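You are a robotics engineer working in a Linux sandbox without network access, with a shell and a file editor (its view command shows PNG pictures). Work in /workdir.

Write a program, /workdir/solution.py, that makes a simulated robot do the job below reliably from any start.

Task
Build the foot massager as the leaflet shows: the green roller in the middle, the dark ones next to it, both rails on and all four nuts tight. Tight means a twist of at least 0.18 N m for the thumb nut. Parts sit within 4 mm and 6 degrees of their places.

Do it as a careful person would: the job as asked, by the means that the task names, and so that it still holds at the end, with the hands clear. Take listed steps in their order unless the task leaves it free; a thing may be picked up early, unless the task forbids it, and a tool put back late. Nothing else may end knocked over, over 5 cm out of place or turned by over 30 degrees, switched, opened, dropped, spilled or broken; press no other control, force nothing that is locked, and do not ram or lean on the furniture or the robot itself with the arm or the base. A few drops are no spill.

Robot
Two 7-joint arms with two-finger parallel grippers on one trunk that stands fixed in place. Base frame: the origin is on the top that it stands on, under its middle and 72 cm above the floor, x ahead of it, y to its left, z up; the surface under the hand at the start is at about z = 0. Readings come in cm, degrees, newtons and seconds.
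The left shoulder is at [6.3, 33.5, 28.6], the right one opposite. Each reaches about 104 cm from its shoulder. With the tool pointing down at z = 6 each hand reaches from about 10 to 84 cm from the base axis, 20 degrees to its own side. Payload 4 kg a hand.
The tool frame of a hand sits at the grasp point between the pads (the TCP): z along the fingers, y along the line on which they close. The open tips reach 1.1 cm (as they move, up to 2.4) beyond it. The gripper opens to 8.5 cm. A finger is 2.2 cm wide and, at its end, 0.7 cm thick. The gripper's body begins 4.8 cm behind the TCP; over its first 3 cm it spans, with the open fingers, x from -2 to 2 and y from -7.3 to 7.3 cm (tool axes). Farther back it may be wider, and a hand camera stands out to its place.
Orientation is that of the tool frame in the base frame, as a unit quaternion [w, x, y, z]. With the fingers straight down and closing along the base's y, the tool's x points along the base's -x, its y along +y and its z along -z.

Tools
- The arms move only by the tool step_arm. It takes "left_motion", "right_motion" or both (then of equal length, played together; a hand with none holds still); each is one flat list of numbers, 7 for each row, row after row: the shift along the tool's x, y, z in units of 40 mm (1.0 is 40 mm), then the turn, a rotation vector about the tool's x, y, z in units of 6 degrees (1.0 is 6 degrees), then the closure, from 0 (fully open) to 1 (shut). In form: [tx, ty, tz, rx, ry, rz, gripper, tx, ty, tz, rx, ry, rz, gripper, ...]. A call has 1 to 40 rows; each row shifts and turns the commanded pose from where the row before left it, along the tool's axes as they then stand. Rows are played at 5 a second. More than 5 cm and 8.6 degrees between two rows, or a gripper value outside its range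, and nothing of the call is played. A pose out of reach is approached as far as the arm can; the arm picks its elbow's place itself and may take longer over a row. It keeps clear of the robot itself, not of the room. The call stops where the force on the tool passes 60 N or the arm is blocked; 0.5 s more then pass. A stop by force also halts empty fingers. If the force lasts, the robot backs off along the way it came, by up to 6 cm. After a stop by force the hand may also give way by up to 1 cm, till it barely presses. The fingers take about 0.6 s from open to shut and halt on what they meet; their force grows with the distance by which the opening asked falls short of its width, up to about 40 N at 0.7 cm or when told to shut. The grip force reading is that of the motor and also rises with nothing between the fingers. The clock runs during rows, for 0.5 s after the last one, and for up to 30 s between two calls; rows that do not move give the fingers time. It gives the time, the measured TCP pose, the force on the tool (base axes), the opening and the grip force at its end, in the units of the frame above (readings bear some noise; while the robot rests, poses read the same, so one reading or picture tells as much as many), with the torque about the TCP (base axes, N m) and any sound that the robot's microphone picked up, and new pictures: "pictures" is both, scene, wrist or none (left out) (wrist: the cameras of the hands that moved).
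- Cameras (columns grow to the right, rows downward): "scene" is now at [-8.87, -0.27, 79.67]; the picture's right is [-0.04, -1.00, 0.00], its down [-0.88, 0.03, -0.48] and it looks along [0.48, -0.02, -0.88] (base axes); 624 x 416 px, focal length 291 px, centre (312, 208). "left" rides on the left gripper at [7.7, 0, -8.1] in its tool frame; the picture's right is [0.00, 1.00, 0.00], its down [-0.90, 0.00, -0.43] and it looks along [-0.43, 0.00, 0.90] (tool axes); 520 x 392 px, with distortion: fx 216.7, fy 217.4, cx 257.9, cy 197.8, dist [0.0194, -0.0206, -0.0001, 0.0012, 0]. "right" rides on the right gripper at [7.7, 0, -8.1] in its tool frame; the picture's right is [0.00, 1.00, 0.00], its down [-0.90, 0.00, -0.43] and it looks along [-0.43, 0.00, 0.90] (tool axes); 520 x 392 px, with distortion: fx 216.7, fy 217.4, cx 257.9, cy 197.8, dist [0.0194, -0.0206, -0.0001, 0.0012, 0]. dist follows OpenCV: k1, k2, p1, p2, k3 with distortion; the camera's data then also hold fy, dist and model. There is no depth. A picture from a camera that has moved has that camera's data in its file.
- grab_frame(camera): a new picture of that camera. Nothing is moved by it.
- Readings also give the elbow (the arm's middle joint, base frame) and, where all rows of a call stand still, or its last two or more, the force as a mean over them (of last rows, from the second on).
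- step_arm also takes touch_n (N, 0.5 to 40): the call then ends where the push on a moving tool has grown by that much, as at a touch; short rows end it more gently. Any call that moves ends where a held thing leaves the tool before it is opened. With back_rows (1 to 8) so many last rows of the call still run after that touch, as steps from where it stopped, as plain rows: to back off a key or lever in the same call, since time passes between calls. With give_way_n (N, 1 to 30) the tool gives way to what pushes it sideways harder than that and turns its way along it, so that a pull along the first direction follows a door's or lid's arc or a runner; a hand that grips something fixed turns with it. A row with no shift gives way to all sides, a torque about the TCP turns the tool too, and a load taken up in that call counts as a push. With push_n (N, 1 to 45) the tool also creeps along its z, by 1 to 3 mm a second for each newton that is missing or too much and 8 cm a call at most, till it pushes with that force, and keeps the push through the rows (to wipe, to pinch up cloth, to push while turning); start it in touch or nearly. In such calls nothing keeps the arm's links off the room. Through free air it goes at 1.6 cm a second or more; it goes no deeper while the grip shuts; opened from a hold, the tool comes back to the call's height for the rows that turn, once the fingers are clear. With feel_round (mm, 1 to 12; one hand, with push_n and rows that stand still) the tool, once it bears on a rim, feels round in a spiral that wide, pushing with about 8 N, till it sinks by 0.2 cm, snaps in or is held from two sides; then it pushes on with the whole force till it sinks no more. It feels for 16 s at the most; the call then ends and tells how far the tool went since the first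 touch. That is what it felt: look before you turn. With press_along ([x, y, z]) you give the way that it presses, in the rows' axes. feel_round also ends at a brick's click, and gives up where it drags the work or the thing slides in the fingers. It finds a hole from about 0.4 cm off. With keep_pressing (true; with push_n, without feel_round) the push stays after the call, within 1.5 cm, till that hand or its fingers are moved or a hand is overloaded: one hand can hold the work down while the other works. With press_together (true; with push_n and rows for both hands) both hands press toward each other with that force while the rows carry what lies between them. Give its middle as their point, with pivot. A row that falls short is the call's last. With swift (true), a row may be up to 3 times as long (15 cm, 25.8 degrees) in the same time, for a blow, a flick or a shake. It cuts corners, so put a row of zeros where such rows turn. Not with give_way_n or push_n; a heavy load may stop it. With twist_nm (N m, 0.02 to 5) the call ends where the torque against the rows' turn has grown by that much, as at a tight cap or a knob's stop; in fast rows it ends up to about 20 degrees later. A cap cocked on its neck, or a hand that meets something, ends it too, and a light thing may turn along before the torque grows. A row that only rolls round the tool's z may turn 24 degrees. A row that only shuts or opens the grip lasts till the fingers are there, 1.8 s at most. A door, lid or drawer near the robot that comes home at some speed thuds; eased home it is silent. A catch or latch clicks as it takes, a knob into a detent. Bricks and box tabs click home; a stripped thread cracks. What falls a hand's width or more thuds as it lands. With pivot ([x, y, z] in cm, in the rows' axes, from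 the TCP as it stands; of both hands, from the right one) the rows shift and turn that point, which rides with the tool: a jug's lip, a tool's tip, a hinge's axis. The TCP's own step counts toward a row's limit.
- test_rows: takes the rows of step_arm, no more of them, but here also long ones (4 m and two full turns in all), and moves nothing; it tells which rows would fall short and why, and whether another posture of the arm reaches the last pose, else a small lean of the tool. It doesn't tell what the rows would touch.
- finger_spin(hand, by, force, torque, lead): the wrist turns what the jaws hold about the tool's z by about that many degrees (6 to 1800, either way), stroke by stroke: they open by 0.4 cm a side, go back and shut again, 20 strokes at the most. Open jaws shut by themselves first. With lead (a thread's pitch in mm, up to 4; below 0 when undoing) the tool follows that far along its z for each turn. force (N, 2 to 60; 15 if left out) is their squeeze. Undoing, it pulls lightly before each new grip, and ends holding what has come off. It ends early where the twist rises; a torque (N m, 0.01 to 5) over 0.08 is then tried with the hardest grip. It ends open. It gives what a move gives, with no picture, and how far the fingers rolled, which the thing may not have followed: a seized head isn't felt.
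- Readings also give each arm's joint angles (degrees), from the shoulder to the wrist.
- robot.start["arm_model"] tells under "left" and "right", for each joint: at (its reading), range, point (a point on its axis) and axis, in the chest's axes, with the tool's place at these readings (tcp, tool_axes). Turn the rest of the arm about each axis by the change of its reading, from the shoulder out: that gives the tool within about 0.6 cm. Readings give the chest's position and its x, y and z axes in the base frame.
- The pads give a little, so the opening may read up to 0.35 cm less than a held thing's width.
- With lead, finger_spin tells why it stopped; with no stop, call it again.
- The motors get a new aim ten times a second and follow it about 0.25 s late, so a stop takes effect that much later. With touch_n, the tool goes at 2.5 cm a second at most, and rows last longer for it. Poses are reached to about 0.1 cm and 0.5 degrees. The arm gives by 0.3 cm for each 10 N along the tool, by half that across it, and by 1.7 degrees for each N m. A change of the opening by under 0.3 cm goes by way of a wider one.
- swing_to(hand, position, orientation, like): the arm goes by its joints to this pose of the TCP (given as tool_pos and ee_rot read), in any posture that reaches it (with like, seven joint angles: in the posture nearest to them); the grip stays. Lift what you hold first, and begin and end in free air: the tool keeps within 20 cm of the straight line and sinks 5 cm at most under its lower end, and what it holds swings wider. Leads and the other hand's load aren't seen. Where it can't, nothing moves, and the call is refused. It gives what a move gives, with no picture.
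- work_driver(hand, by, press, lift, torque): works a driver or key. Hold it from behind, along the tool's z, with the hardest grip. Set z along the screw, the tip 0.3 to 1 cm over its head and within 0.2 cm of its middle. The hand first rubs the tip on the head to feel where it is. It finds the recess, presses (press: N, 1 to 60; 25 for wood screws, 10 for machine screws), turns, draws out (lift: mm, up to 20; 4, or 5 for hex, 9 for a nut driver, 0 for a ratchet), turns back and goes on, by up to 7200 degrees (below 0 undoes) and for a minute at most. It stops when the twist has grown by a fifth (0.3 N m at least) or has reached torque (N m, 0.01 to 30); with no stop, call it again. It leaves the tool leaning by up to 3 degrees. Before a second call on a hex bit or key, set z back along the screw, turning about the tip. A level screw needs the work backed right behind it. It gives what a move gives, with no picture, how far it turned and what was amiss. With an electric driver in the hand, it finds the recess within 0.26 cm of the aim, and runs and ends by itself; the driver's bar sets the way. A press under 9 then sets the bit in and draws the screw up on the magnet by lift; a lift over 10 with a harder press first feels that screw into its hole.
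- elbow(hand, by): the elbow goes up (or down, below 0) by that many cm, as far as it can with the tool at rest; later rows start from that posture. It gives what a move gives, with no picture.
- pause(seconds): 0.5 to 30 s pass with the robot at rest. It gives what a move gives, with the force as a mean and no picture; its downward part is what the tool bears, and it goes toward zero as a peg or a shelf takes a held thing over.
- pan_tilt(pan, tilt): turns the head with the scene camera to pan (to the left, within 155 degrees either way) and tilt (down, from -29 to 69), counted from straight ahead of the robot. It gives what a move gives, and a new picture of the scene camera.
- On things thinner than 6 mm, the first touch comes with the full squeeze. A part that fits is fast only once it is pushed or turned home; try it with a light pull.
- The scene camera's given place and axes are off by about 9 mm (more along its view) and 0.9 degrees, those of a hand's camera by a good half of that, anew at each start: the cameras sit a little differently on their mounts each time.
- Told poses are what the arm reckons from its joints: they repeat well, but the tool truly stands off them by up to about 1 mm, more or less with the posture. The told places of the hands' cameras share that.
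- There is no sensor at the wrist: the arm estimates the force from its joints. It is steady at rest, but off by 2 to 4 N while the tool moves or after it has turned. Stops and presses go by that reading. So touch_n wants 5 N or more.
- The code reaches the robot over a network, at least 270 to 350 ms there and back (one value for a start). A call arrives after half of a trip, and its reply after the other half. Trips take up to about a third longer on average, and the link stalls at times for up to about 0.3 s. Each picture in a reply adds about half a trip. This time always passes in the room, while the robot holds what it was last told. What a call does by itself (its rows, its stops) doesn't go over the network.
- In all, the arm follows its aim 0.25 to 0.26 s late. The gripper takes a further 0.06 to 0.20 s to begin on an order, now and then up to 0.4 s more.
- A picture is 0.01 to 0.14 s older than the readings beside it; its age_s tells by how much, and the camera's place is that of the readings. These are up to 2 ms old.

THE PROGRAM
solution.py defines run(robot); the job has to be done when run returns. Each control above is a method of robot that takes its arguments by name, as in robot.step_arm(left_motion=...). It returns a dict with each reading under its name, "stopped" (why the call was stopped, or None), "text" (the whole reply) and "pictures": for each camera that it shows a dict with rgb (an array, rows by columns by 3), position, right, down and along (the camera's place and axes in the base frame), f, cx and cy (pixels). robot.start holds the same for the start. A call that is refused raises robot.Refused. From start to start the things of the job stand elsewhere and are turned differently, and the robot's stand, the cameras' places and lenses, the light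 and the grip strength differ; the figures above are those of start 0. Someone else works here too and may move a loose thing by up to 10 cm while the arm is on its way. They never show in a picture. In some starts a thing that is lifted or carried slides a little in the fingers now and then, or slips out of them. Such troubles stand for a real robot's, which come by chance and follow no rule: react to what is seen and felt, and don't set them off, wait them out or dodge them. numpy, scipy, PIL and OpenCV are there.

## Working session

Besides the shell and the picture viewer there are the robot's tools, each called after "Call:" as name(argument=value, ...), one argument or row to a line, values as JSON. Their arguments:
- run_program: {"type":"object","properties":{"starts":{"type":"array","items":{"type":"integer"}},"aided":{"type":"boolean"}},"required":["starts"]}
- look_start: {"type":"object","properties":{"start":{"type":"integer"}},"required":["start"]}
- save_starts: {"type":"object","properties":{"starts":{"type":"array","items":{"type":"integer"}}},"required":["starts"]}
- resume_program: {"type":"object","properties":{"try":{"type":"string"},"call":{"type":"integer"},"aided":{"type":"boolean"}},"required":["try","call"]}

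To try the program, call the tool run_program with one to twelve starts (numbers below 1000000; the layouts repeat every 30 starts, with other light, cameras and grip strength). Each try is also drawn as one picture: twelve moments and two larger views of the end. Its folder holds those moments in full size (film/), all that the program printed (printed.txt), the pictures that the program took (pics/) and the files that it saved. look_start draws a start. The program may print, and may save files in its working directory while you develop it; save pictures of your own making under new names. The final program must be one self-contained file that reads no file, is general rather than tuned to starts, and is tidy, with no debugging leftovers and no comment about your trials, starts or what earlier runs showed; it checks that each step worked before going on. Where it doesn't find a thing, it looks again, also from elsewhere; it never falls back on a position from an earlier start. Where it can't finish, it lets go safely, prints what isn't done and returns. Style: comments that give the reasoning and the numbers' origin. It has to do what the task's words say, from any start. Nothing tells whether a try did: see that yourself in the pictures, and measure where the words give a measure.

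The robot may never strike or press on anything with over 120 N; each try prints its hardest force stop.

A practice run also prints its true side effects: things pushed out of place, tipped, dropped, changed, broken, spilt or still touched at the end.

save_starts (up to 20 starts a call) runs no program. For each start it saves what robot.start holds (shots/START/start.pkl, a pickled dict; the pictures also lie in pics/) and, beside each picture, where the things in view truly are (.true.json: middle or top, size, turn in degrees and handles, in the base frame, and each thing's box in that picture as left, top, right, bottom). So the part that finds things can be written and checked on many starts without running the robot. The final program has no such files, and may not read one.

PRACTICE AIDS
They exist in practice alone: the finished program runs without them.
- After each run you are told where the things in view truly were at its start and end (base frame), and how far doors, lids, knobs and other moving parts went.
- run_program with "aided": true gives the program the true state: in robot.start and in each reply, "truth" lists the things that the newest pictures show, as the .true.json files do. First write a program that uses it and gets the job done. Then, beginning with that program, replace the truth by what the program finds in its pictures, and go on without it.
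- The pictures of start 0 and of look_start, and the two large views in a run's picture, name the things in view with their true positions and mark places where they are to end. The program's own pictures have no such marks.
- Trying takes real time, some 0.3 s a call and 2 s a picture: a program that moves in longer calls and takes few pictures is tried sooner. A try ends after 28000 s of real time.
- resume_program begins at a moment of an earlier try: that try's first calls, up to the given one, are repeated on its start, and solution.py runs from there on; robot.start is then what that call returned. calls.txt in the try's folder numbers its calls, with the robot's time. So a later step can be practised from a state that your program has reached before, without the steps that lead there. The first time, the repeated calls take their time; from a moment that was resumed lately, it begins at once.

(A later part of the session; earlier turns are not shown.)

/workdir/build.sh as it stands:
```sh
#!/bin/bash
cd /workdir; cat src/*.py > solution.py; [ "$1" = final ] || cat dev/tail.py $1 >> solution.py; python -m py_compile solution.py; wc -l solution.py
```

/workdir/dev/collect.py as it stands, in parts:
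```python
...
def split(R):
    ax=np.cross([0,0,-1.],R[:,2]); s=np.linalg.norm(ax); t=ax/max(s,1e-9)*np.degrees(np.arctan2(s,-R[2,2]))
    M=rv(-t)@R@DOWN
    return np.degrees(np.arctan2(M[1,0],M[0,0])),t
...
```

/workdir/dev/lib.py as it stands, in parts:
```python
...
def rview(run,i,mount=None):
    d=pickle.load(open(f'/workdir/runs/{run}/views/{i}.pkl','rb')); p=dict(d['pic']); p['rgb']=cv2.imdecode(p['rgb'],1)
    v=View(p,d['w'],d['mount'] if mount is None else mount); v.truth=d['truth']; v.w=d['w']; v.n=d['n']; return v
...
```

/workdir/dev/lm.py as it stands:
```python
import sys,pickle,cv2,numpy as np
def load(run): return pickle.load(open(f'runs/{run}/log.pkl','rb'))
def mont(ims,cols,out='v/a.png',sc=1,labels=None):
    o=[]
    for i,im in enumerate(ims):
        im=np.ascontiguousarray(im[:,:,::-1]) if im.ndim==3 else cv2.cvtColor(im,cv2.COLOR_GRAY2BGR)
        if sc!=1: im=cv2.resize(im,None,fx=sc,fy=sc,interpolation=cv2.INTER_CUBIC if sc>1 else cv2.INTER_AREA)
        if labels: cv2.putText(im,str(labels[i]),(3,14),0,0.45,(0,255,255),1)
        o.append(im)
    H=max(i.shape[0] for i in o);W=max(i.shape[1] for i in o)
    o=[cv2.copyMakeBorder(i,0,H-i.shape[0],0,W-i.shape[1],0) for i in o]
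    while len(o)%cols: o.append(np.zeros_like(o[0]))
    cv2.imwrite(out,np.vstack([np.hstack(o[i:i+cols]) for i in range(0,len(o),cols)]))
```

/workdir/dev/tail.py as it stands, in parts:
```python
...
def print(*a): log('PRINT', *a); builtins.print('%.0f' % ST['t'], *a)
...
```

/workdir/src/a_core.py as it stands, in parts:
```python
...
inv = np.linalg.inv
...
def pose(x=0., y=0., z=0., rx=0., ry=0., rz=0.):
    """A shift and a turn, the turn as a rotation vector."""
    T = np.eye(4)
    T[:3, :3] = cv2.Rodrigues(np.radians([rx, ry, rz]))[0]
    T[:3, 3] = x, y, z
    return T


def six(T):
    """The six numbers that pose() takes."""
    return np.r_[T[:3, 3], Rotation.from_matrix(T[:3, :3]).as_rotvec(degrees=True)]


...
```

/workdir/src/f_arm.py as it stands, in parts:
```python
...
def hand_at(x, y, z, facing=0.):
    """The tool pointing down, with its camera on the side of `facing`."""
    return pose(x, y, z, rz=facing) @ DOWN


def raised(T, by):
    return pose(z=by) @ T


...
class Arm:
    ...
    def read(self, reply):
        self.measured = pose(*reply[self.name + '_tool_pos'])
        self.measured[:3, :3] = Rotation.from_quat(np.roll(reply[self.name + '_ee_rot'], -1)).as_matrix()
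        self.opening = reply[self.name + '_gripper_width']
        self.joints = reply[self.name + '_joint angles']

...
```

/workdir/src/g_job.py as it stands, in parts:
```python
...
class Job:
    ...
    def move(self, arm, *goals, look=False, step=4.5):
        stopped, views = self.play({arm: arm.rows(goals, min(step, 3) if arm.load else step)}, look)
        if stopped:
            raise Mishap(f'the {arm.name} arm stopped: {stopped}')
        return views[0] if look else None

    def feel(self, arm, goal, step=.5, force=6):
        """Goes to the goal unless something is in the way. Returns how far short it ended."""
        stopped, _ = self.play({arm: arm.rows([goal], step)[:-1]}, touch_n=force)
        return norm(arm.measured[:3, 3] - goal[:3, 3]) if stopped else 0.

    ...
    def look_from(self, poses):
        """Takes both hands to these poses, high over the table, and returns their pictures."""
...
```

View /workdir/v/a.png

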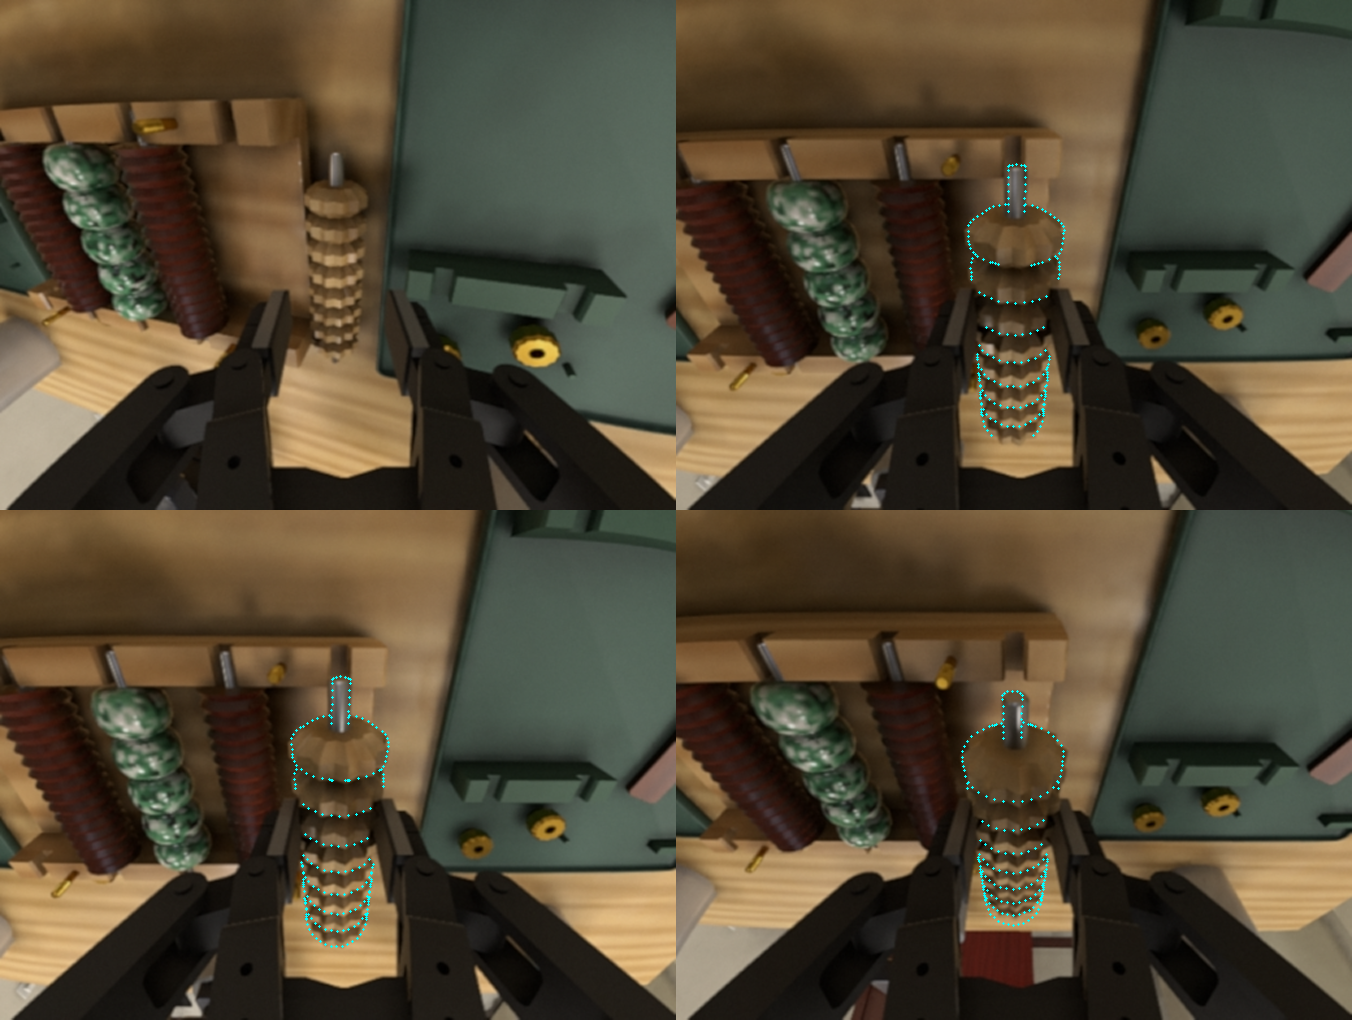

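```bash
cd /workdir && grep -v "best_fit\|CALL step_arm" runs/017_start11/log.txt | awk '$2>345 && $2<420' | cut -c1-220; for s in 1 23 3 6 7 4 11 28; do echo == $s; grep "height_over\|> mount_\|feel_round\|nut_height\|> straighten\|check_rail \[v\|> put_down" runs/017_start$s/log.txt | awk '{ if ($3==">") printf "\n%s %s: ", $2, $4; else if ($3=="CALL") printf "FR "; else if ($3=="fit") printf "[z%s p%s] ", $(NF-10), $(NF-8); else if ($3=="nut_height") printf "NH%s ", $9; else if ($NF!=last) printf "%s ", $NF; last=$NF }' | tr '\n' '|' | sed 's/mount_//g'; echo; done
```

```text
 148  348.3    search_frame [ [v47 v48]] -> True <28.54 -0.09 -0.14 h-64.2 s0.0>
 148  348.3    search_parts [ [v47 v48] ] -> None nut[<21.14 31.15 1.29 h-0.0 s0.2> <18.53 -25.00 1.35 h0.0 s1.6> <25.78 -34.62 1.29 h-0.0 s0.8> <21.22 23.20 1.46 h0.0 s0.4>] trays [<31.25 -31.50 0.00 h0.0 s0.0> <31.25 3
 148  348.3   plan [ nut [[-1 -1] [-1 1] [1 -1] [1 1]] [left right]] -> [3.12 right <21.15 31.15 3.39 f75.0 l0> <0.00 0.00 2.10 f0.0 l0> 4.05] 
 148  348.3   plan [ nut [[-1 -1] [-1 1] [1 -1] [1 1]] [left right]] -> [4.56 right <19.31 -24.81 3.62 f15.1 l19> <0.74 0.00 2.29 f0.0 l18> 4.05] 
 148  348.3   plan [ nut [[-1 -1] [-1 1] [1 -1] [1 1]] [left right]] -> [3.07 right <26.24 -34.62 3.35 f-0.0 l13> <0.44 0.00 2.06 f0.0 l12> 4.05] 
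 148  348.3   plan [ nut [[-1 -1] [-1 1] [1 -1] [1 1]] [left right]] -> [2.17 right <21.24 23.20 3.57 f75.0 l0> <0.00 0.00 2.10 f0.0 l0> 4.05] 
 151  362.5   fit_loose [nut [v49 v50]] -> <21.07 23.01 1.42 h0.0 s0.0> TRUE [21.0, 23.0, 1.4] y-90.0 t0
 151  362.5   plan [ nut [[-1 -1] [-1 1] [1 -1] [1 1]] [right]] -> [2.13 right <21.07 23.01 3.53 f75.0 l0> <0.00 0.00 2.10 f0.0 l0> 4.05] 
 153  367.1   feel [ right] -> 0.00 <21.07 23.01 3.53 f75.0 l0> at <21.00 23.02 3.52 f75.3 l0>
 154  368.3   set_fingers [ right 0] -> None 2.53
 155  369.9  PRINT Trying again: the nut slipped out of the fingers.
 155  369.9  > clear_up [] real 340 cpu 40
 156  371.3   set_fingers [ right 3] -> None 2.99
 157  373.1  > mount_nut [] real 342 cpu 40
 157  373.1   > survey [ nut] real 342 cpu 40
 158  377.3    search_frame [ [v51 v52]] -> True <28.54 -0.14 -0.17 h-64.2 s0.0>
 158  377.3    search_parts [ [v51 v52] ] -> None nut[<21.19 31.07 1.36 h0.0 s0.1> <21.25 23.06 1.43 h-0.0 s0.9>] trays [<31.25 -31.50 0.00 h0.0 s0.0> <31.25 31.75 0.00 h0.0 s0.0>] leaflet <47.50 1.50 0.00 h0.0 s0.0>
 159  382.8    search_parts [ [v53 v54] ] -> None nut[<21.19 31.07 1.36 h0.0 s0.1> <21.25 23.06 1.43 h-0.0 s0.9> <18.75 -24.99 1.49 h-0.0 s1.5>] trays [<31.25 -31.50 0.00 h0.0 s0.0> <31.25 31.75 0.00 h0.0 s0.0>] leaflet 
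 159  382.8    search_parts [ [v53 v54] [nut]] -> None nut[<21.19 31.07 1.36 h0.0 s0.1> <21.25 23.06 1.43 h-0.0 s0.9> <18.75 -24.99 1.49 h-0.0 s1.5>] trays [<31.25 -31.50 0.00 h0.0 s0.0> <31.25 31.75 0.00 h0.0 s0.0>] lea
 160  387.0    search_parts [ [v55 v56] ] -> None nut[<21.19 31.07 1.36 h0.0 s0.1> <21.25 23.06 1.43 h-0.0 s0.9> <18.75 -24.99 1.49 h-0.0 s1.5> <25.77 -34.64 1.21 h0.0 s0.8>] trays [<31.25 -31.50 0.00 h0.0 s0.0> <31.25 3
 160  387.0    search_parts [ [v55 v56] [nut]] -> None nut[<21.19 31.07 1.36 h0.0 s0.1> <21.25 23.06 1.43 h-0.0 s0.9> <18.75 -24.99 1.49 h-0.0 s1.5> <25.77 -34.64 1.21 h0.0 s0.8>] trays [<31.25 -31.50 0.00 h0.0 s0.0> <31
 160  387.0   plan [ nut [[-1 -1] [-1 1] [1 -1] [1 1]] [left right]] -> [3.11 right <21.19 31.07 3.46 f75.0 l0> <0.00 0.00 2.10 f0.0 l0> 4.05] 
 160  387.0   plan [ nut [[-1 -1] [-1 1] [1 -1] [1 1]] [left right]] -> [2.17 right <21.28 23.07 3.53 f75.0 l1> <0.00 0.00 2.10 f0.0 l0> 4.05] 
 160  387.0   plan [ nut [[-1 -1] [-1 1] [1 -1] [1 1]] [left right]] -> [3.37 left <18.78 -24.94 3.59 f0.0 l2> <0.00 0.00 2.10 f0.0 l0> 4.05] 
 160  387.0   plan [ nut [[-1 -1] [-1 1] [1 -1] [1 1]] [left right]] -> [3.07 right <26.24 -34.64 3.26 f0.0 l13> <0.44 0.00 2.06 f0.0 l12> 4.05] 
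 162  396.6   fit_loose [nut [v57 v58]] -> <21.11 22.95 1.35 h0.0 s0.0> TRUE [21.1, 23.0, 1.4] y-81.0 t0
 162  396.6   plan [ nut [[-1 -1] [-1 1] [1 -1] [1 1]] [right]] -> [2.12 right <21.11 22.95 3.45 f75.0 l0> <0.00 0.00 2.10 f0.0 l0> 4.05] 
 164  401.4   feel [ right] -> 0.00 <21.11 22.95 3.45 f75.0 l0> at <21.09 22.97 3.47 f75.2 l0>
 165  402.8   set_fingers [ right 0] -> None 2.4
 166  404.4   > gauge_nut [ right [1 -1]] real 372 cpu 46
 167  408.5    see_load [ right v59] -> None in tool [ 0.07  0.03  2.11  0.01  0.87 -0.  ] TRUE [23.6, -6.9, 8.7] y-131.0 t0
 167  408.5    fit_frame [ [v59] [0.25 0.25 0.06 0.15 0.15 0.60]] -> [<28.49 -0.11 -0.03 h-64.0 s0.1> 0.88] TRUE [28.4, -0.2, 3.5] y-64.0 t0
 169  412.1    feel [ right 0.25] -> 0.84 <23.50 -6.85 7.88 f26.0 l1> at <23.53 -6.81 8.72 f26.3 l1>
 169  412.1    height_over [ right] -> 0.04 
 171  415.2   see_load [ right v60] -> None in tool [0.05 0.03 2.15 0.01 1.7  0.  ] TRUE [25.4, -10.9, 8.8] y-131.0 t1
 171  415.2   fit_frame [ [v60] [0.25 0.25 0.06 0.15 0.15 0.60]] -> [<28.48 -0.11 -0.03 h-64.0 s0.0> 0.88] TRUE [28.4, -0.2, 3.5] y-64.0 t0
 173  418.2   feel [ right 0.25] -> 0.99 <25.49 -10.86 8.92 f26.0 l2> at <25.43 -10.78 9.90 f25.9 l2>
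 173  418.2   height_over [ right] -> 1.18 
== 1
|43.6 roller: 0.05 |81.3 roller: 0.07 |113.6 straighten: |120.5 roller: 0.06 |148.5 roller: -0.04 |177.2 roller: -0.08 |207.6 rail: 1.26 [z0.03 p-0.18] |246.8 rail: 1.18 |353.8 straighten: [z-0.12 p0.26] |367.6 nut: 0.12 0.61 |426.9 straighten: NH-0.01 |631.5 straighten: |640.1 nut: -0.00 0.60 NH-0.02 |870.0 nut: 0.14 0.60 NH-0.03 |1103.6 nut: 0.02 0.62 |1144.5 straighten: NH-0.02 
== 23
|44.2 roller: 0.05 |80.2 roller: 1.67 0.06 |122.8 roller: -0.30 |152.3 roller: -0.07 |183.1 roller: -0.03 |212.9 rail: 1.22 [z-0.07 p-0.02] |248.0 rail: 1.21 [z-0.1 p-0.26] |353.4 nut: 0.25 0.59 |396.1 straighten: NH0.01 |589.7 straighten: |597.7 nut: -0.08 0.52 NH-0.03 |837.8 nut: 0.04 0.61 NH-0.01 |1080.9 nut: 0.07 0.57 NH0.01 
== 3
|43.6 roller: 0.05 |79.0 roller: 0.10 |111.0 roller: 0.10 |140.0 roller: -0.09 |171.0 roller: 0.12 |201.5 rail: 1.25 [z-0. p0.06] |240.0 rail: 1.26 [z-0.09 p0.03] |354.8 nut: 0.05 0.55 |401.4 straighten: NH-0.01 |604.7 nut: -0.00 0.58 NH0.01 |831.8 nut: 0.07 0.57 NH-0.00 |1066.4 nut: 0.07 0.59 NH-0.03 
== 6
|48.3 roller: 0.06 |84.3 roller: 0.07 |118.1 roller: 0.02 |150.2 roller: 2.05 -0.13 |191.9 roller: -0.30 |223.5 rail: 1.24 [z-0.02 p-0.07] |260.9 rail: 1.23 [z0.7 p0.1] [z-0.06 p0.02] |455.5 nut: -0.04 0.57 NH-0.05 |702.7 nut: -0.16 0.61 NH-0.02 |932.3 nut: -0.18 0.56 NH-0.03 |1169.7 nut: 0.02 1.10 FR 0.36 NH-0.02 
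== 7
|6.0 straighten: |52.3 roller: 0.06 |87.1 roller: 0.08 |118.8 roller: 0.07 |147.8 roller: 0.01 |188.5 roller: -0.16 |240.7 rail: 1.27 [z-0.01 p-0.17] |278.5 rail: 1.24 [z-0.03 p-0.] |387.7 nut: -0.05 0.60 NH0.09 |617.3 straighten: |626.5 nut: -0.00 0.57 NH-0.05 |847.6 nut: 0.10 0.61 NH-0.06 |1072.0 straighten: |1081.5 nut: 0.19 0.62 NH0.01 
== 4
|6.0 straighten: |53.2 roller: 0.07 |88.6 roller: 0.10 |122.1 roller: 0.09 |152.9 roller: -0.08 |184.6 roller: -0.03 |216.3 rail: 1.27 [z0.15 p-0.1] |253.1 rail: 1.25 [z-0.09 p-0.17] |368.7 nut: -0.05 0.54 NH-0.04 |603.3 nut: -0.00 1.12 FR 0.50 NH-0.05 |855.0 nut: 0.09 0.57 NH-0.02 |1094.2 nut: |1117.4 put_down: |1118.6 put_down: |1127.9 straighten: |1133.7 nut: |1159.2 nut: |1181.2 nut: |1205.8 straighten: |1212.1 nut: |1234.1 nut: |1258.8 nut: |1281.7 nut: |1306.1 nut: |1329.0 straighten: |1335.5 nut: 
== 11
|41.6 roller: 0.09 |78.2 roller: 0.04 |109.9 straighten: |116.4 roller: 0.12 |143.6 roller: -0.03 |175.1 roller: 0.05 |204.8 rail: 1.29 [z-0.05 p0.25] |239.4 rail: 1.24 [z-0.13 p-0.21] |343.2 nut: |373.1 nut: 0.04 1.18 FR 0.59 |427.6 straighten: |435.4 straighten: NH-0.03 |644.7 nut: -0.04 0.56 NH-0.00 |867.1 nut: 0.07 1.11 FR 0.49 |925.2 straighten: NH-0.05 |1127.1 nut: 0.03 0.60 NH-0.01 
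== 28
|6.0 straighten: |51.6 roller: 0.08 |88.3 roller: 0.06 |120.2 roller: 0.09 |149.7 roller: 2.19 2.05 2.08 2.00 1.76 2.39 |261.3 put_down: |277.1 roller: -0.04 |323.6 roller: 0.01 |356.3 rail: 1.25 [z0.03 p-0.1] |397.1 rail: 1.13 |494.8 straighten: [z-0.08 p-0.07] |505.6 nut: -0.04 0.59 NH-0.04 |734.1 nut: -0.03 0.59 NH-0.03 |965.9 straighten: |974.0 nut: -0.07 0.51 NH-0.03 |1211.4 nut: -0.08 0.55 NH-0.00 
```

```bash
cd /workdir && grep -v "best_fit\|CALL step_arm" runs/017_start23/log.txt | awk '$2>85 && $2<152' | cut -c1-180; echo;  grep -v "best_fit\|CALL step_arm" runs/017_start6/log.txt | awk '$2>152 && $2<224' | cut -c1-180; grep "^23[3-9] " runs/017_start4/joints.txt | cut -c1-130
```

```text
  26   89.6     fit fit_loose [v14 v15] [ 0.05 -0.04  0.29  0.   -0.48 -0.55] 0.88 TRUE [40.0, 29.4, 2.9] y-90.0 t0
  26   89.6   fit_loose [ribbed [v14 v15]] -> <39.93 29.43 2.99 h-0.1 s0.5> TRUE [40.0, 29.4, 2.9] y-90.0 t0
  26   89.6   plan [ ribbed [-1 1] [left]] -> [1.14 left <39.92 29.43 4.42 f-0.1 l0> <0.00 0.00 1.43 f0.0 l0> 4.80] 
  28   94.5   feel [ left] -> 0.00 <39.92 29.43 4.42 f-0.1 l0> at <39.95 29.41 4.42 f-0.2 l1>
  29   96.6   set_fingers [ left 0] -> None 3.44
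  31  102.5   see_load [ left v16] -> None in tool [-0.   -0.    1.52  0.   -0.19 -0.01] TRUE [34.8, -0.9, 8.9] y-82.0 t1
  31  102.5   fit_frame [ [v16] [0.25 0.25 0.06 0.15 0.15 0.60]] -> [<35.37 -6.30 0.02 h-82.4 s0.1> 0.85] TRUE [35.4, -6.4, 3.5] y-82.0 t0
  33  106.5   feel [ left] -> 1.97 <34.62 -0.76 5.24 f7.6 l0> at <34.66 -0.75 7.21 f7.3 l0>
  33  106.5   height_over [ left] -> 1.67 
  33  106.5   height_over [ left] -> 1.67 
  35  109.5   see_load [ left v17] -> None in tool [-0.02 -0.01  1.49 -0.   -9.52  0.07] TRUE [34.6, -0.8, 9.3] y-82.0 t9
  35  109.5   fit_frame [ [v17] [0.25 0.25 0.06 0.15 0.15 0.60]] -> [<35.32 -6.30 0.02 h-82.5 s0.1> 0.85] TRUE [35.4, -6.4, 3.5] y-82.0 t0
  36  112.3   see_load [ left v18] -> None in tool [-0.01  0.01  1.48 -0.01 -8.98  0.15] TRUE [34.6, -0.8, 9.1] y-83.0 t0
  36  112.3   fit_frame [ [v18] [0.25 0.25 0.06 0.15 0.15 0.60]] -> [<35.35 -6.27 0.00 h-82.5 s0.1> 0.84] TRUE [35.4, -6.4, 3.5] y-82.0 t0
  38  117.3   feel [ left] -> 0.38 <34.40 -0.74 5.16 f7.6 l9> at <34.47 -0.82 5.52 f7.6 l9>
  38  117.3   height_over [ left] -> 0.06 
  40  120.2   set_fingers [ left 4.60] -> None 4.6
  42  122.8    fit mount_roller [v19] [-0.11 -0.07  0.04  0.    0.21 -0.25] 0.82 TRUE [34.5, -0.8, 4.0] y-83.0 t0
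  42  122.8  > mount_roller [ ribbed] real 122 cpu 20
  42  122.8   plan [ ribbed [1] [left right]] -> [1.54 left <39.96 17.06 4.23 f-1.2 l1> <0.00 0.00 1.43 f0.0 l0> 4.80] 
  44  128.0     fit fit_loose [v20 v21] [ 0.02 -0.01  0.22  0.   -0.64  1.01] 0.81 TRUE [40.0, 17.0, 2.9] y-90.0 t0
  44  128.0   fit_loose [ribbed [v20 v21]] -> <39.96 17.05 3.02 h-0.2 s0.6> TRUE [40.0, 17.0, 2.9] y-90.0 t0
  44  128.0   plan [ ribbed [1] [left]] -> [1.53 left <39.94 17.05 4.46 f-0.2 l1> <0.00 0.00 1.43 f0.0 l0> 4.80] 
  46  133.0   feel [ left] -> 0.00 <39.94 17.05 4.46 f-0.2 l1> at <39.88 17.00 4.36 f-0.2 l1>
  47  134.4   set_fingers [ left 0] -> None 3.44
  50  141.8   see_load [ left v22] -> None in tool [ 0.04  0.01  1.46 -0.   -0.47  0.22] TRUE [36.1, -11.8, 9.0] y-82.0 t1
  50  141.8   fit_frame [ [v22] [0.25 0.25 0.06 0.15 0.15 0.60]] -> [<35.36 -6.31 0.03 h-82.5 s0.1> 0.84] TRUE [35.4, -6.4, 3.5] y-82.0 t0
  52  146.3   feel [ left] -> 0.00 <36.04 -11.85 5.18 f7.7 l0> at <36.07 -11.84 5.52 f7.7 l0>
  52  146.3   height_over [ left] -> -0.30 
  54  149.6   set_fingers [ left 4.60] -> None 4.6

  55  160.4     fit fit_loose [v22 v23] [ 0.04 -0.05  0.02 -0.   -0.36  0.06] 0.82 TRUE [40.0, -32.0, 2.9] y-90.0 t0
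  55  160.4   fit_loose [toothed [v22 v23]] -> <39.97 -31.93 2.91 h0.1 s0.4> TRUE [40.0, -32.0, 2.9] y-90.0 t0
  55  160.4   plan [ toothed [-2 2] [right]] -> [0.33 right <39.96 -31.93 4.35 f0.1 l0> <0.00 0.00 1.43 f0.0 l0> 4.80] 
  57  165.4   feel [ right] -> 0.00 <39.96 -31.93 4.35 f0.1 l0> at <40.06 -31.92 4.33 f0.1 l0>
  58  167.2   set_fingers [ right 0] -> None 3.4
  60  171.8   see_load [ right v24] -> None in tool [-0.04  0.    1.52  0.   -0.04  0.02] TRUE [33.5, -23.4, 9.2] y-85.0 t1
  60  171.8   fit_frame [ [v24] [0.25 0.25 0.06 0.15 0.15 0.60]] -> [<32.43 -12.25 0.03 h-84.7 s0.0> 0.80] TRUE [32.5, -12.3, 3.5] y-85.0 t0
  62  175.8   feel [ right] -> 2.35 <33.50 -23.39 5.25 f5.3 l0> at <33.63 -23.43 7.60 f5.3 l1>
  62  175.8   height_over [ right] -> 2.05 
  62  175.8   height_over [ right] -> 2.05 
  64  179.1   see_load [ right v25] -> None in tool [-0.06  0.01  1.5  -0.    4.7   0.08] TRUE [33.5, -23.4, 9.3] y-85.0 t4
  64  179.1   fit_frame [ [v25] [0.25 0.25 0.06 0.15 0.15 0.60]] -> [<32.48 -12.27 0.02 h-84.7 s0.0> 0.83] TRUE [32.5, -12.3, 3.5] y-85.0 t0
  65  181.2   see_load [ right v26] -> None in tool [-0.07  0.03  1.5   0.02  4.83  0.45] TRUE [33.6, -23.5, 9.3] y-84.0 t0
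  65  181.2   fit_frame [ [v26] [0.25 0.25 0.06 0.15 0.15 0.60]] -> [<32.48 -12.28 0.03 h-84.7 s0.0> 0.79] TRUE [32.5, -12.3, 3.5] y-85.0 t0
  67  186.1   feel [ right] -> 0.20 <33.70 -23.38 5.22 f5.7 l5> at <33.79 -23.43 5.39 f5.6 l5>
  67  186.1   height_over [ right] -> -0.13 
  69  188.9   set_fingers [ right 4.60] -> None 4.6
  71  191.9    fit mount_roller [v27] [-0.13  0.04 -0.1   0.    0.13  0.45] 0.67 TRUE [33.4, -23.4, 4.0] y-85.0 t0
  71  191.9  > mount_roller [ toothed] real 177 cpu 26
  71  191.9   plan [ toothed [-2] [left right]] -> [1.28 left <39.92 18.26 4.42 f-0.0 l1> <0.00 0.00 1.43 f0.0 l0> 4.80] 
  74  200.7     fit fit_loose [v28 v29] [ 0.02 -0.05 -0.06  0.   -0.59 -0.  ] 0.82 TRUE [40.0, 18.2, 2.9] y-90.0 t0
  74  200.7   fit_loose [toothed [v28 v29]] -> <39.97 18.20 2.93 h-0.1 s0.6> TRUE [40.0, 18.2, 2.9] y-90.0 t0
  74  200.7   plan [ toothed [-2] [left]] -> [1.28 left <39.95 18.20 4.36 f-0.1 l1> <0.00 0.00 1.43 f0.0 l0> 4.80] 
  76  206.2   feel [ left] -> 0.00 <39.95 18.20 4.36 f-0.1 l1> at <40.05 18.15 4.42 f0.0 l1>
  77  207.5   set_fingers [ left 0] -> None 3.4
  79  213.1   see_load [ left v30] -> None in tool [-0.07  0.04  1.54 -0.   -0.56  0.13] TRUE [31.4, -1.1, 9.1] y-85.0 t1
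  79  213.1   fit_frame [ [v30] [0.25 0.25 0.06 0.15 0.15 0.60]] -> [<32.47 -12.31 0.02 h-84.6 s0.0> 0.79] TRUE [32.5, -12.3, 3.5] y-85.0 t0
  81  217.9   feel [ left] -> 0.00 <31.47 -1.11 5.26 f5.5 l1> at <31.58 -1.15 5.52 f5.3 l1>
  81  217.9   height_over [ left] -> -0.30 
  83  220.6   set_fingers [ left 4.60] -> None 4.6
  85  223.5    fit mount_roller [v31] [-0.1  -0.07  0.01 -0.   -0.64 -0.32] 0.73 TRUE [31.3, -1.2, 4.0] y-85.0 t0
  85  223.5  > mount_rail [ 1] real 205 cpu 28
  85  223.5   plan [ rail [1] [left right]] -> [1.39 left <38.88 31.46 4.07 f0.4 l6> <2.80 0.00 2.13 f0.0 l0> 3.60] 
  85  223.5   plan [ rail [1] [left right]] -> [1.79 right <34.18 -58.67 2.90 f-167.1 l3> <2.80 0.00 2.13 f0.0 l0> 3.60] 
233 step_arm ([26.98, -28.32, 16.3], [57.9, 58.7, -40.3, 47.0, 33.8, 82.6, -11.7], 6.51, [-1.6, -1.2, 0.2]) None
234 step_arm ([20.12, -33.21, 9.91], [66.8, 67.0, -39.9, 40.2, 36.1, 81.0, -16.3], 3.33, [-1.4, 0.5, -0.2]) None
235 step_arm ([19.96, -33.24, 7.41], [66.2, 68.5, -41.1, 42.5, 38.4, 78.1, -3.2], 3.33, [-2.3, 0.2, 0.0]) None
236 step_arm ([19.93, -33.18, 3.42], [66.0, 70.9, -39.9, 44.7, 38.9, 73.8, -4.0], 3.33, [0.6, -1.1, 1.4]) None
237 step_arm ([19.94, -33.19, 3.46], [66.0, 70.9, -39.9, 44.7, 38.9, 73.8, -4.0], 2.41, [1.2, -0.7, 1.5]) None
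238 step_arm ([19.94, -33.22, 5.95], [66.3, 69.2, -40.1, 43.5, 38.1, 76.4, -3.4], 2.41, [0.7, 0.2, -1.7]) None
239 step_arm ([19.95, -33.21, 9.69], [66.7, 66.9, -40.3, 41.1, 36.9, 80.4, -2.3], 2.41, [0.6, -1.5, -0.8]) None
```

```bash
cd /workdir && cat > dev/exp.py <<'E'

def experiment(robot):
    job = Job(robot); rng = np.random.default_rng(1)
    job.look_from([hand_at(34, 45, 30), hand_at(34, -45, 30)])
    for pan in (75, -75):
        r = robot.pan_tilt(pan=pan, tilt=35); cv2.imwrite('pan%d.png' % pan, r['pictures']['scene']['rgb'][..., ::-1])
    for arm in job.arms:
        for i in range(5):
            g = hand_at(rng.uniform(25, 36), arm.side * rng.uniform(-5, 15), 13, rng.uniform(-10, 10))
            job.move(arm, raised(g, 2.2) @ pose(*rng.normal(size=2) * 3)); job.move(arm, raised(g, 2.2), look=True)
            out = []
            for k in range(4):
                job.move(arm, g, step=1); out.append(arm.measured[:3, 3] - g[:3, 3]); arm.T = arm.measured
            job.feel(arm, raised(g, -1), .3); out.append(arm.measured[:3, 3] - raised(g, -1)[:3, 3])
            builtins.print(*out, six(inv(g) @ arm.measured)[3:])
        job.move(arm, hand_at(34, 45 * arm.side, 30))
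E
./build.sh dev/exp.py
```

```text
1532 solution.py
```

Call:
run_program(
  starts=[36],
  aided=true,
)

```text
start 36: the program ran to its end; ended at 116 s after 75 calls; force stops 0; side effects: none; picture: runs/018_start36/film.png
truly, at the start (base frame, cm): massager frame middle [32.5, -12.3, 3.5], turned -85.0 degrees; ribbed roller middle [40.0, 24.4, 2.9], turned -90.0 degrees; toothed roller middle [40.0, 18.2, 2.9], turned -90.0 degrees; ribbed roller middle [40.0, 12.0, 2.9], turned -90.0 degrees; cover rail middle [36.0, 31.5, 2.2], turned 0.0 degrees; toothed roller middle [40.0, -32.0, 2.9], turned -90.0 degrees; jade roller middle [40.0, -38.2, 2.9], turned -90.0 degrees; cover rail middle [37.0, -57.9, 1.0], turned -167.0 degrees; thumb nut middle [23.6, 11.0, 1.4], turned 49.0 degrees; thumb nut middle [26.0, 21.0, 1.4], turned -90.0 degrees; thumb nut middle [24.2, -36.0, 1.4], turned 163.0 degrees; thumb nut middle [34.1, -43.5, 1.4], turned -164.0 degrees; spare batteries drawer middle [67.7, -23.8, 37.0], slid to 0.0 (shut 0.0, open 9.0); odds and ends drawer middle [67.7, -23.8, 30.4], slid to 0.0 (shut 0.0, open 9.0); hose washers drawer middle [67.7, -14.6, 37.0], slid to 0.0 (shut 0.0, open 9.0); rubber bands drawer middle [67.7, -14.6, 30.4], slid to 0.0 (shut 0.0, open 9.0)
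truly, at the end (base frame, cm): massager frame middle [32.5, -12.3, 3.5], turned -85.0 degrees; ribbed roller middle [40.0, 24.4, 2.9], turned -90.0 degrees; toothed roller middle [40.0, 18.2, 2.9], turned -90.0 degrees; ribbed roller middle [40.0, 12.0, 2.9], turned -90.0 degrees; cover rail middle [36.0, 31.5, 2.2], turned 0.0 degrees; toothed roller middle [40.0, -32.0, 2.9], turned -90.0 degrees; jade roller middle [40.0, -38.2, 2.9], turned -90.0 degrees; cover rail middle [37.0, -57.9, 1.0], turned -167.0 degrees; thumb nut middle [23.6, 11.0, 1.4], turned 49.0 degrees; thumb nut middle [26.0, 21.0, 1.4], turned -90.0 degrees; thumb nut middle [24.2, -36.0, 1.4], turned 163.0 degrees; thumb nut middle [34.1, -43.5, 1.4], turned -164.0 degrees; green spares tray middle [36.0, -41.5, 1.6], turned -90.0 degrees; green roller tray middle [36.0, 21.5, 1.6], turned -90.0 degrees
truly, parts that move: spare batteries drawer slides from 0 (shut) to 90 (open) mm: 0 at the start, 0 to 0 on the way, 0 at the end; odds and ends drawer slides from 0 (shut) to 90 (open) mm: 0 at the start, 0 to 0 on the way, 0 at the end; hose washers drawer slides from 0 (shut) to 90 (open) mm: 0 at the start, 0 to 0 on the way, 0 at the end; rubber bands drawer slides from 0 (shut) to 90 (open) mm: 0 at the start, 0 to 0 on the way, 0 at the end
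[-0.06 -0.03 -0.02] [ 0.07 -0.03  0.  ] [-0.06  0.05 -0.01] [ 0.02  0.01 -0.01] [ 0.03 -0.04  0.03] [0.14 0.34 0.11]
[-0.06  0.03  0.  ] [ 0.01 -0.02 -0.06] [ 0.02 -0.03  0.05] [0.02 0.03 0.04] [-0.06 -0.01 -0.03] [-0.23 -0.11  0.25]
[-0.07 -0.02  0.01] [ 0.03 -0.02  0.01] [ 0.03 -0.02  0.02] [ 0.01  0.08 -0.01] [0.02 0.03 0.  ] [-0.23  0.01  0.03]
[-0.04 -0.04  0.  ] [-0.03 -0.05  0.03] [0.07 0.06 0.01] [-0.02  0.03  0.02] [ 0.   -0.02 -0.04] [ 0.23  0.23 -0.33]
[ 0.04  0.   -0.03] [ 0.04  0.   -0.01] [-0.07 -0.06  0.01] [0.09 0.05 0.  ] [-0.09  0.03  0.04] [ 0.11 -0.11 -0.07]
[-0.06 -0.06 -0.04] [ 0.05 -0.01 -0.03] [ 0.04 -0.04 -0.02] [-0.02  0.02  0.04] [ 0.01 -0.01  0.02] [ 0.22 -0.24  0.24]
[-0.   -0.01 -0.04] [ 0.01 -0.03  0.08] [-0.02 -0.02 -0.05] [ 0.03  0.05 -0.01] [ 0.04  0.01 -0.01] [ 0.13 -0.22  0.03]
[-0.04 -0.03 -0.09] [0.07 0.   0.03] [-0.06 -0.04  0.01] [0.05 0.01 0.  ] [-0.05  0.06 -0.07] [-0.12 -0.46 -0.35]
[-0.02 -0.02  0.  ] [-0.02 -0.02  0.  ] [-0.03 -0.02  0.  ] [ 0.09  0.03 -0.01] [-0.05 -0.    0.  ] [-0.11  0.12 -0.21]
[ 0.   -0.06 -0.05] [ 0.01 -0.03 -0.03] [-0.02  0.05  0.05] [-0.01  0.05  0.05] [ 0.01 -0.07 -0.12] [-0.24 -0.21 -0.27]
```

```bash
cd /workdir && cat > /tmp/a.py <<'E'
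exec(open('/workdir/dev/lib.py').read())
import re
J={int(l.split()[0]):l for l in open('runs/017_start28/joints.txt')}
for i in range(25,36):
    v=rview('017_start28',i); print(v.n, v.tool[:3,3], J[v.n][:45])
a=cv2.imread('runs/018_start36/pan75.png'); b=cv2.imread('runs/018_start36/pan-75.png'); cv2.imwrite('v/a.png',np.hstack([a,b]))
E
python /tmp/a.py
```

```text
62 [ 30.66 -11.25  11.44] 62 step_arm ([30.66, -11.2, 11.42], [41.4, 22
66 [ 30.61 -11.2   11.5 ] 66 step_arm ([30.6, -11.14, 11.46], [41.4, 22
67 [ 30.86 -11.28  11.45] 67 step_arm ([30.84, -11.23, 11.42], [39.2, 2
71 [ 30.9  -11.2   11.46] 71 step_arm ([30.9, -11.16, 11.44], [38.8, 24
72 [ 31.05 -11.26  11.44] 72 step_arm ([31.03, -11.24, 11.39], [36.4, 2
76 [ 30.97 -11.34  11.42] 76 step_arm ([30.96, -11.28, 11.38], [35.4, 2
77 [ 31.3  -11.26  11.34] 77 step_arm ([31.28, -11.22, 11.3], [33.1, 29
81 [ 31.33 -11.38  11.36] 81 step_arm ([31.31, -11.34, 11.33], [33.1, 2
82 [ 31.42 -11.3   11.28] 82 step_arm ([31.41, -11.25, 11.23], [29.7, 3
86 [ 31.51 -11.38  11.25] 86 step_arm ([31.5, -11.35, 11.22], [30.3, 33
87 [ 31.66 -11.3   10.98] 87 step_arm ([31.66, -11.24, 10.92], [26.5, 4
```

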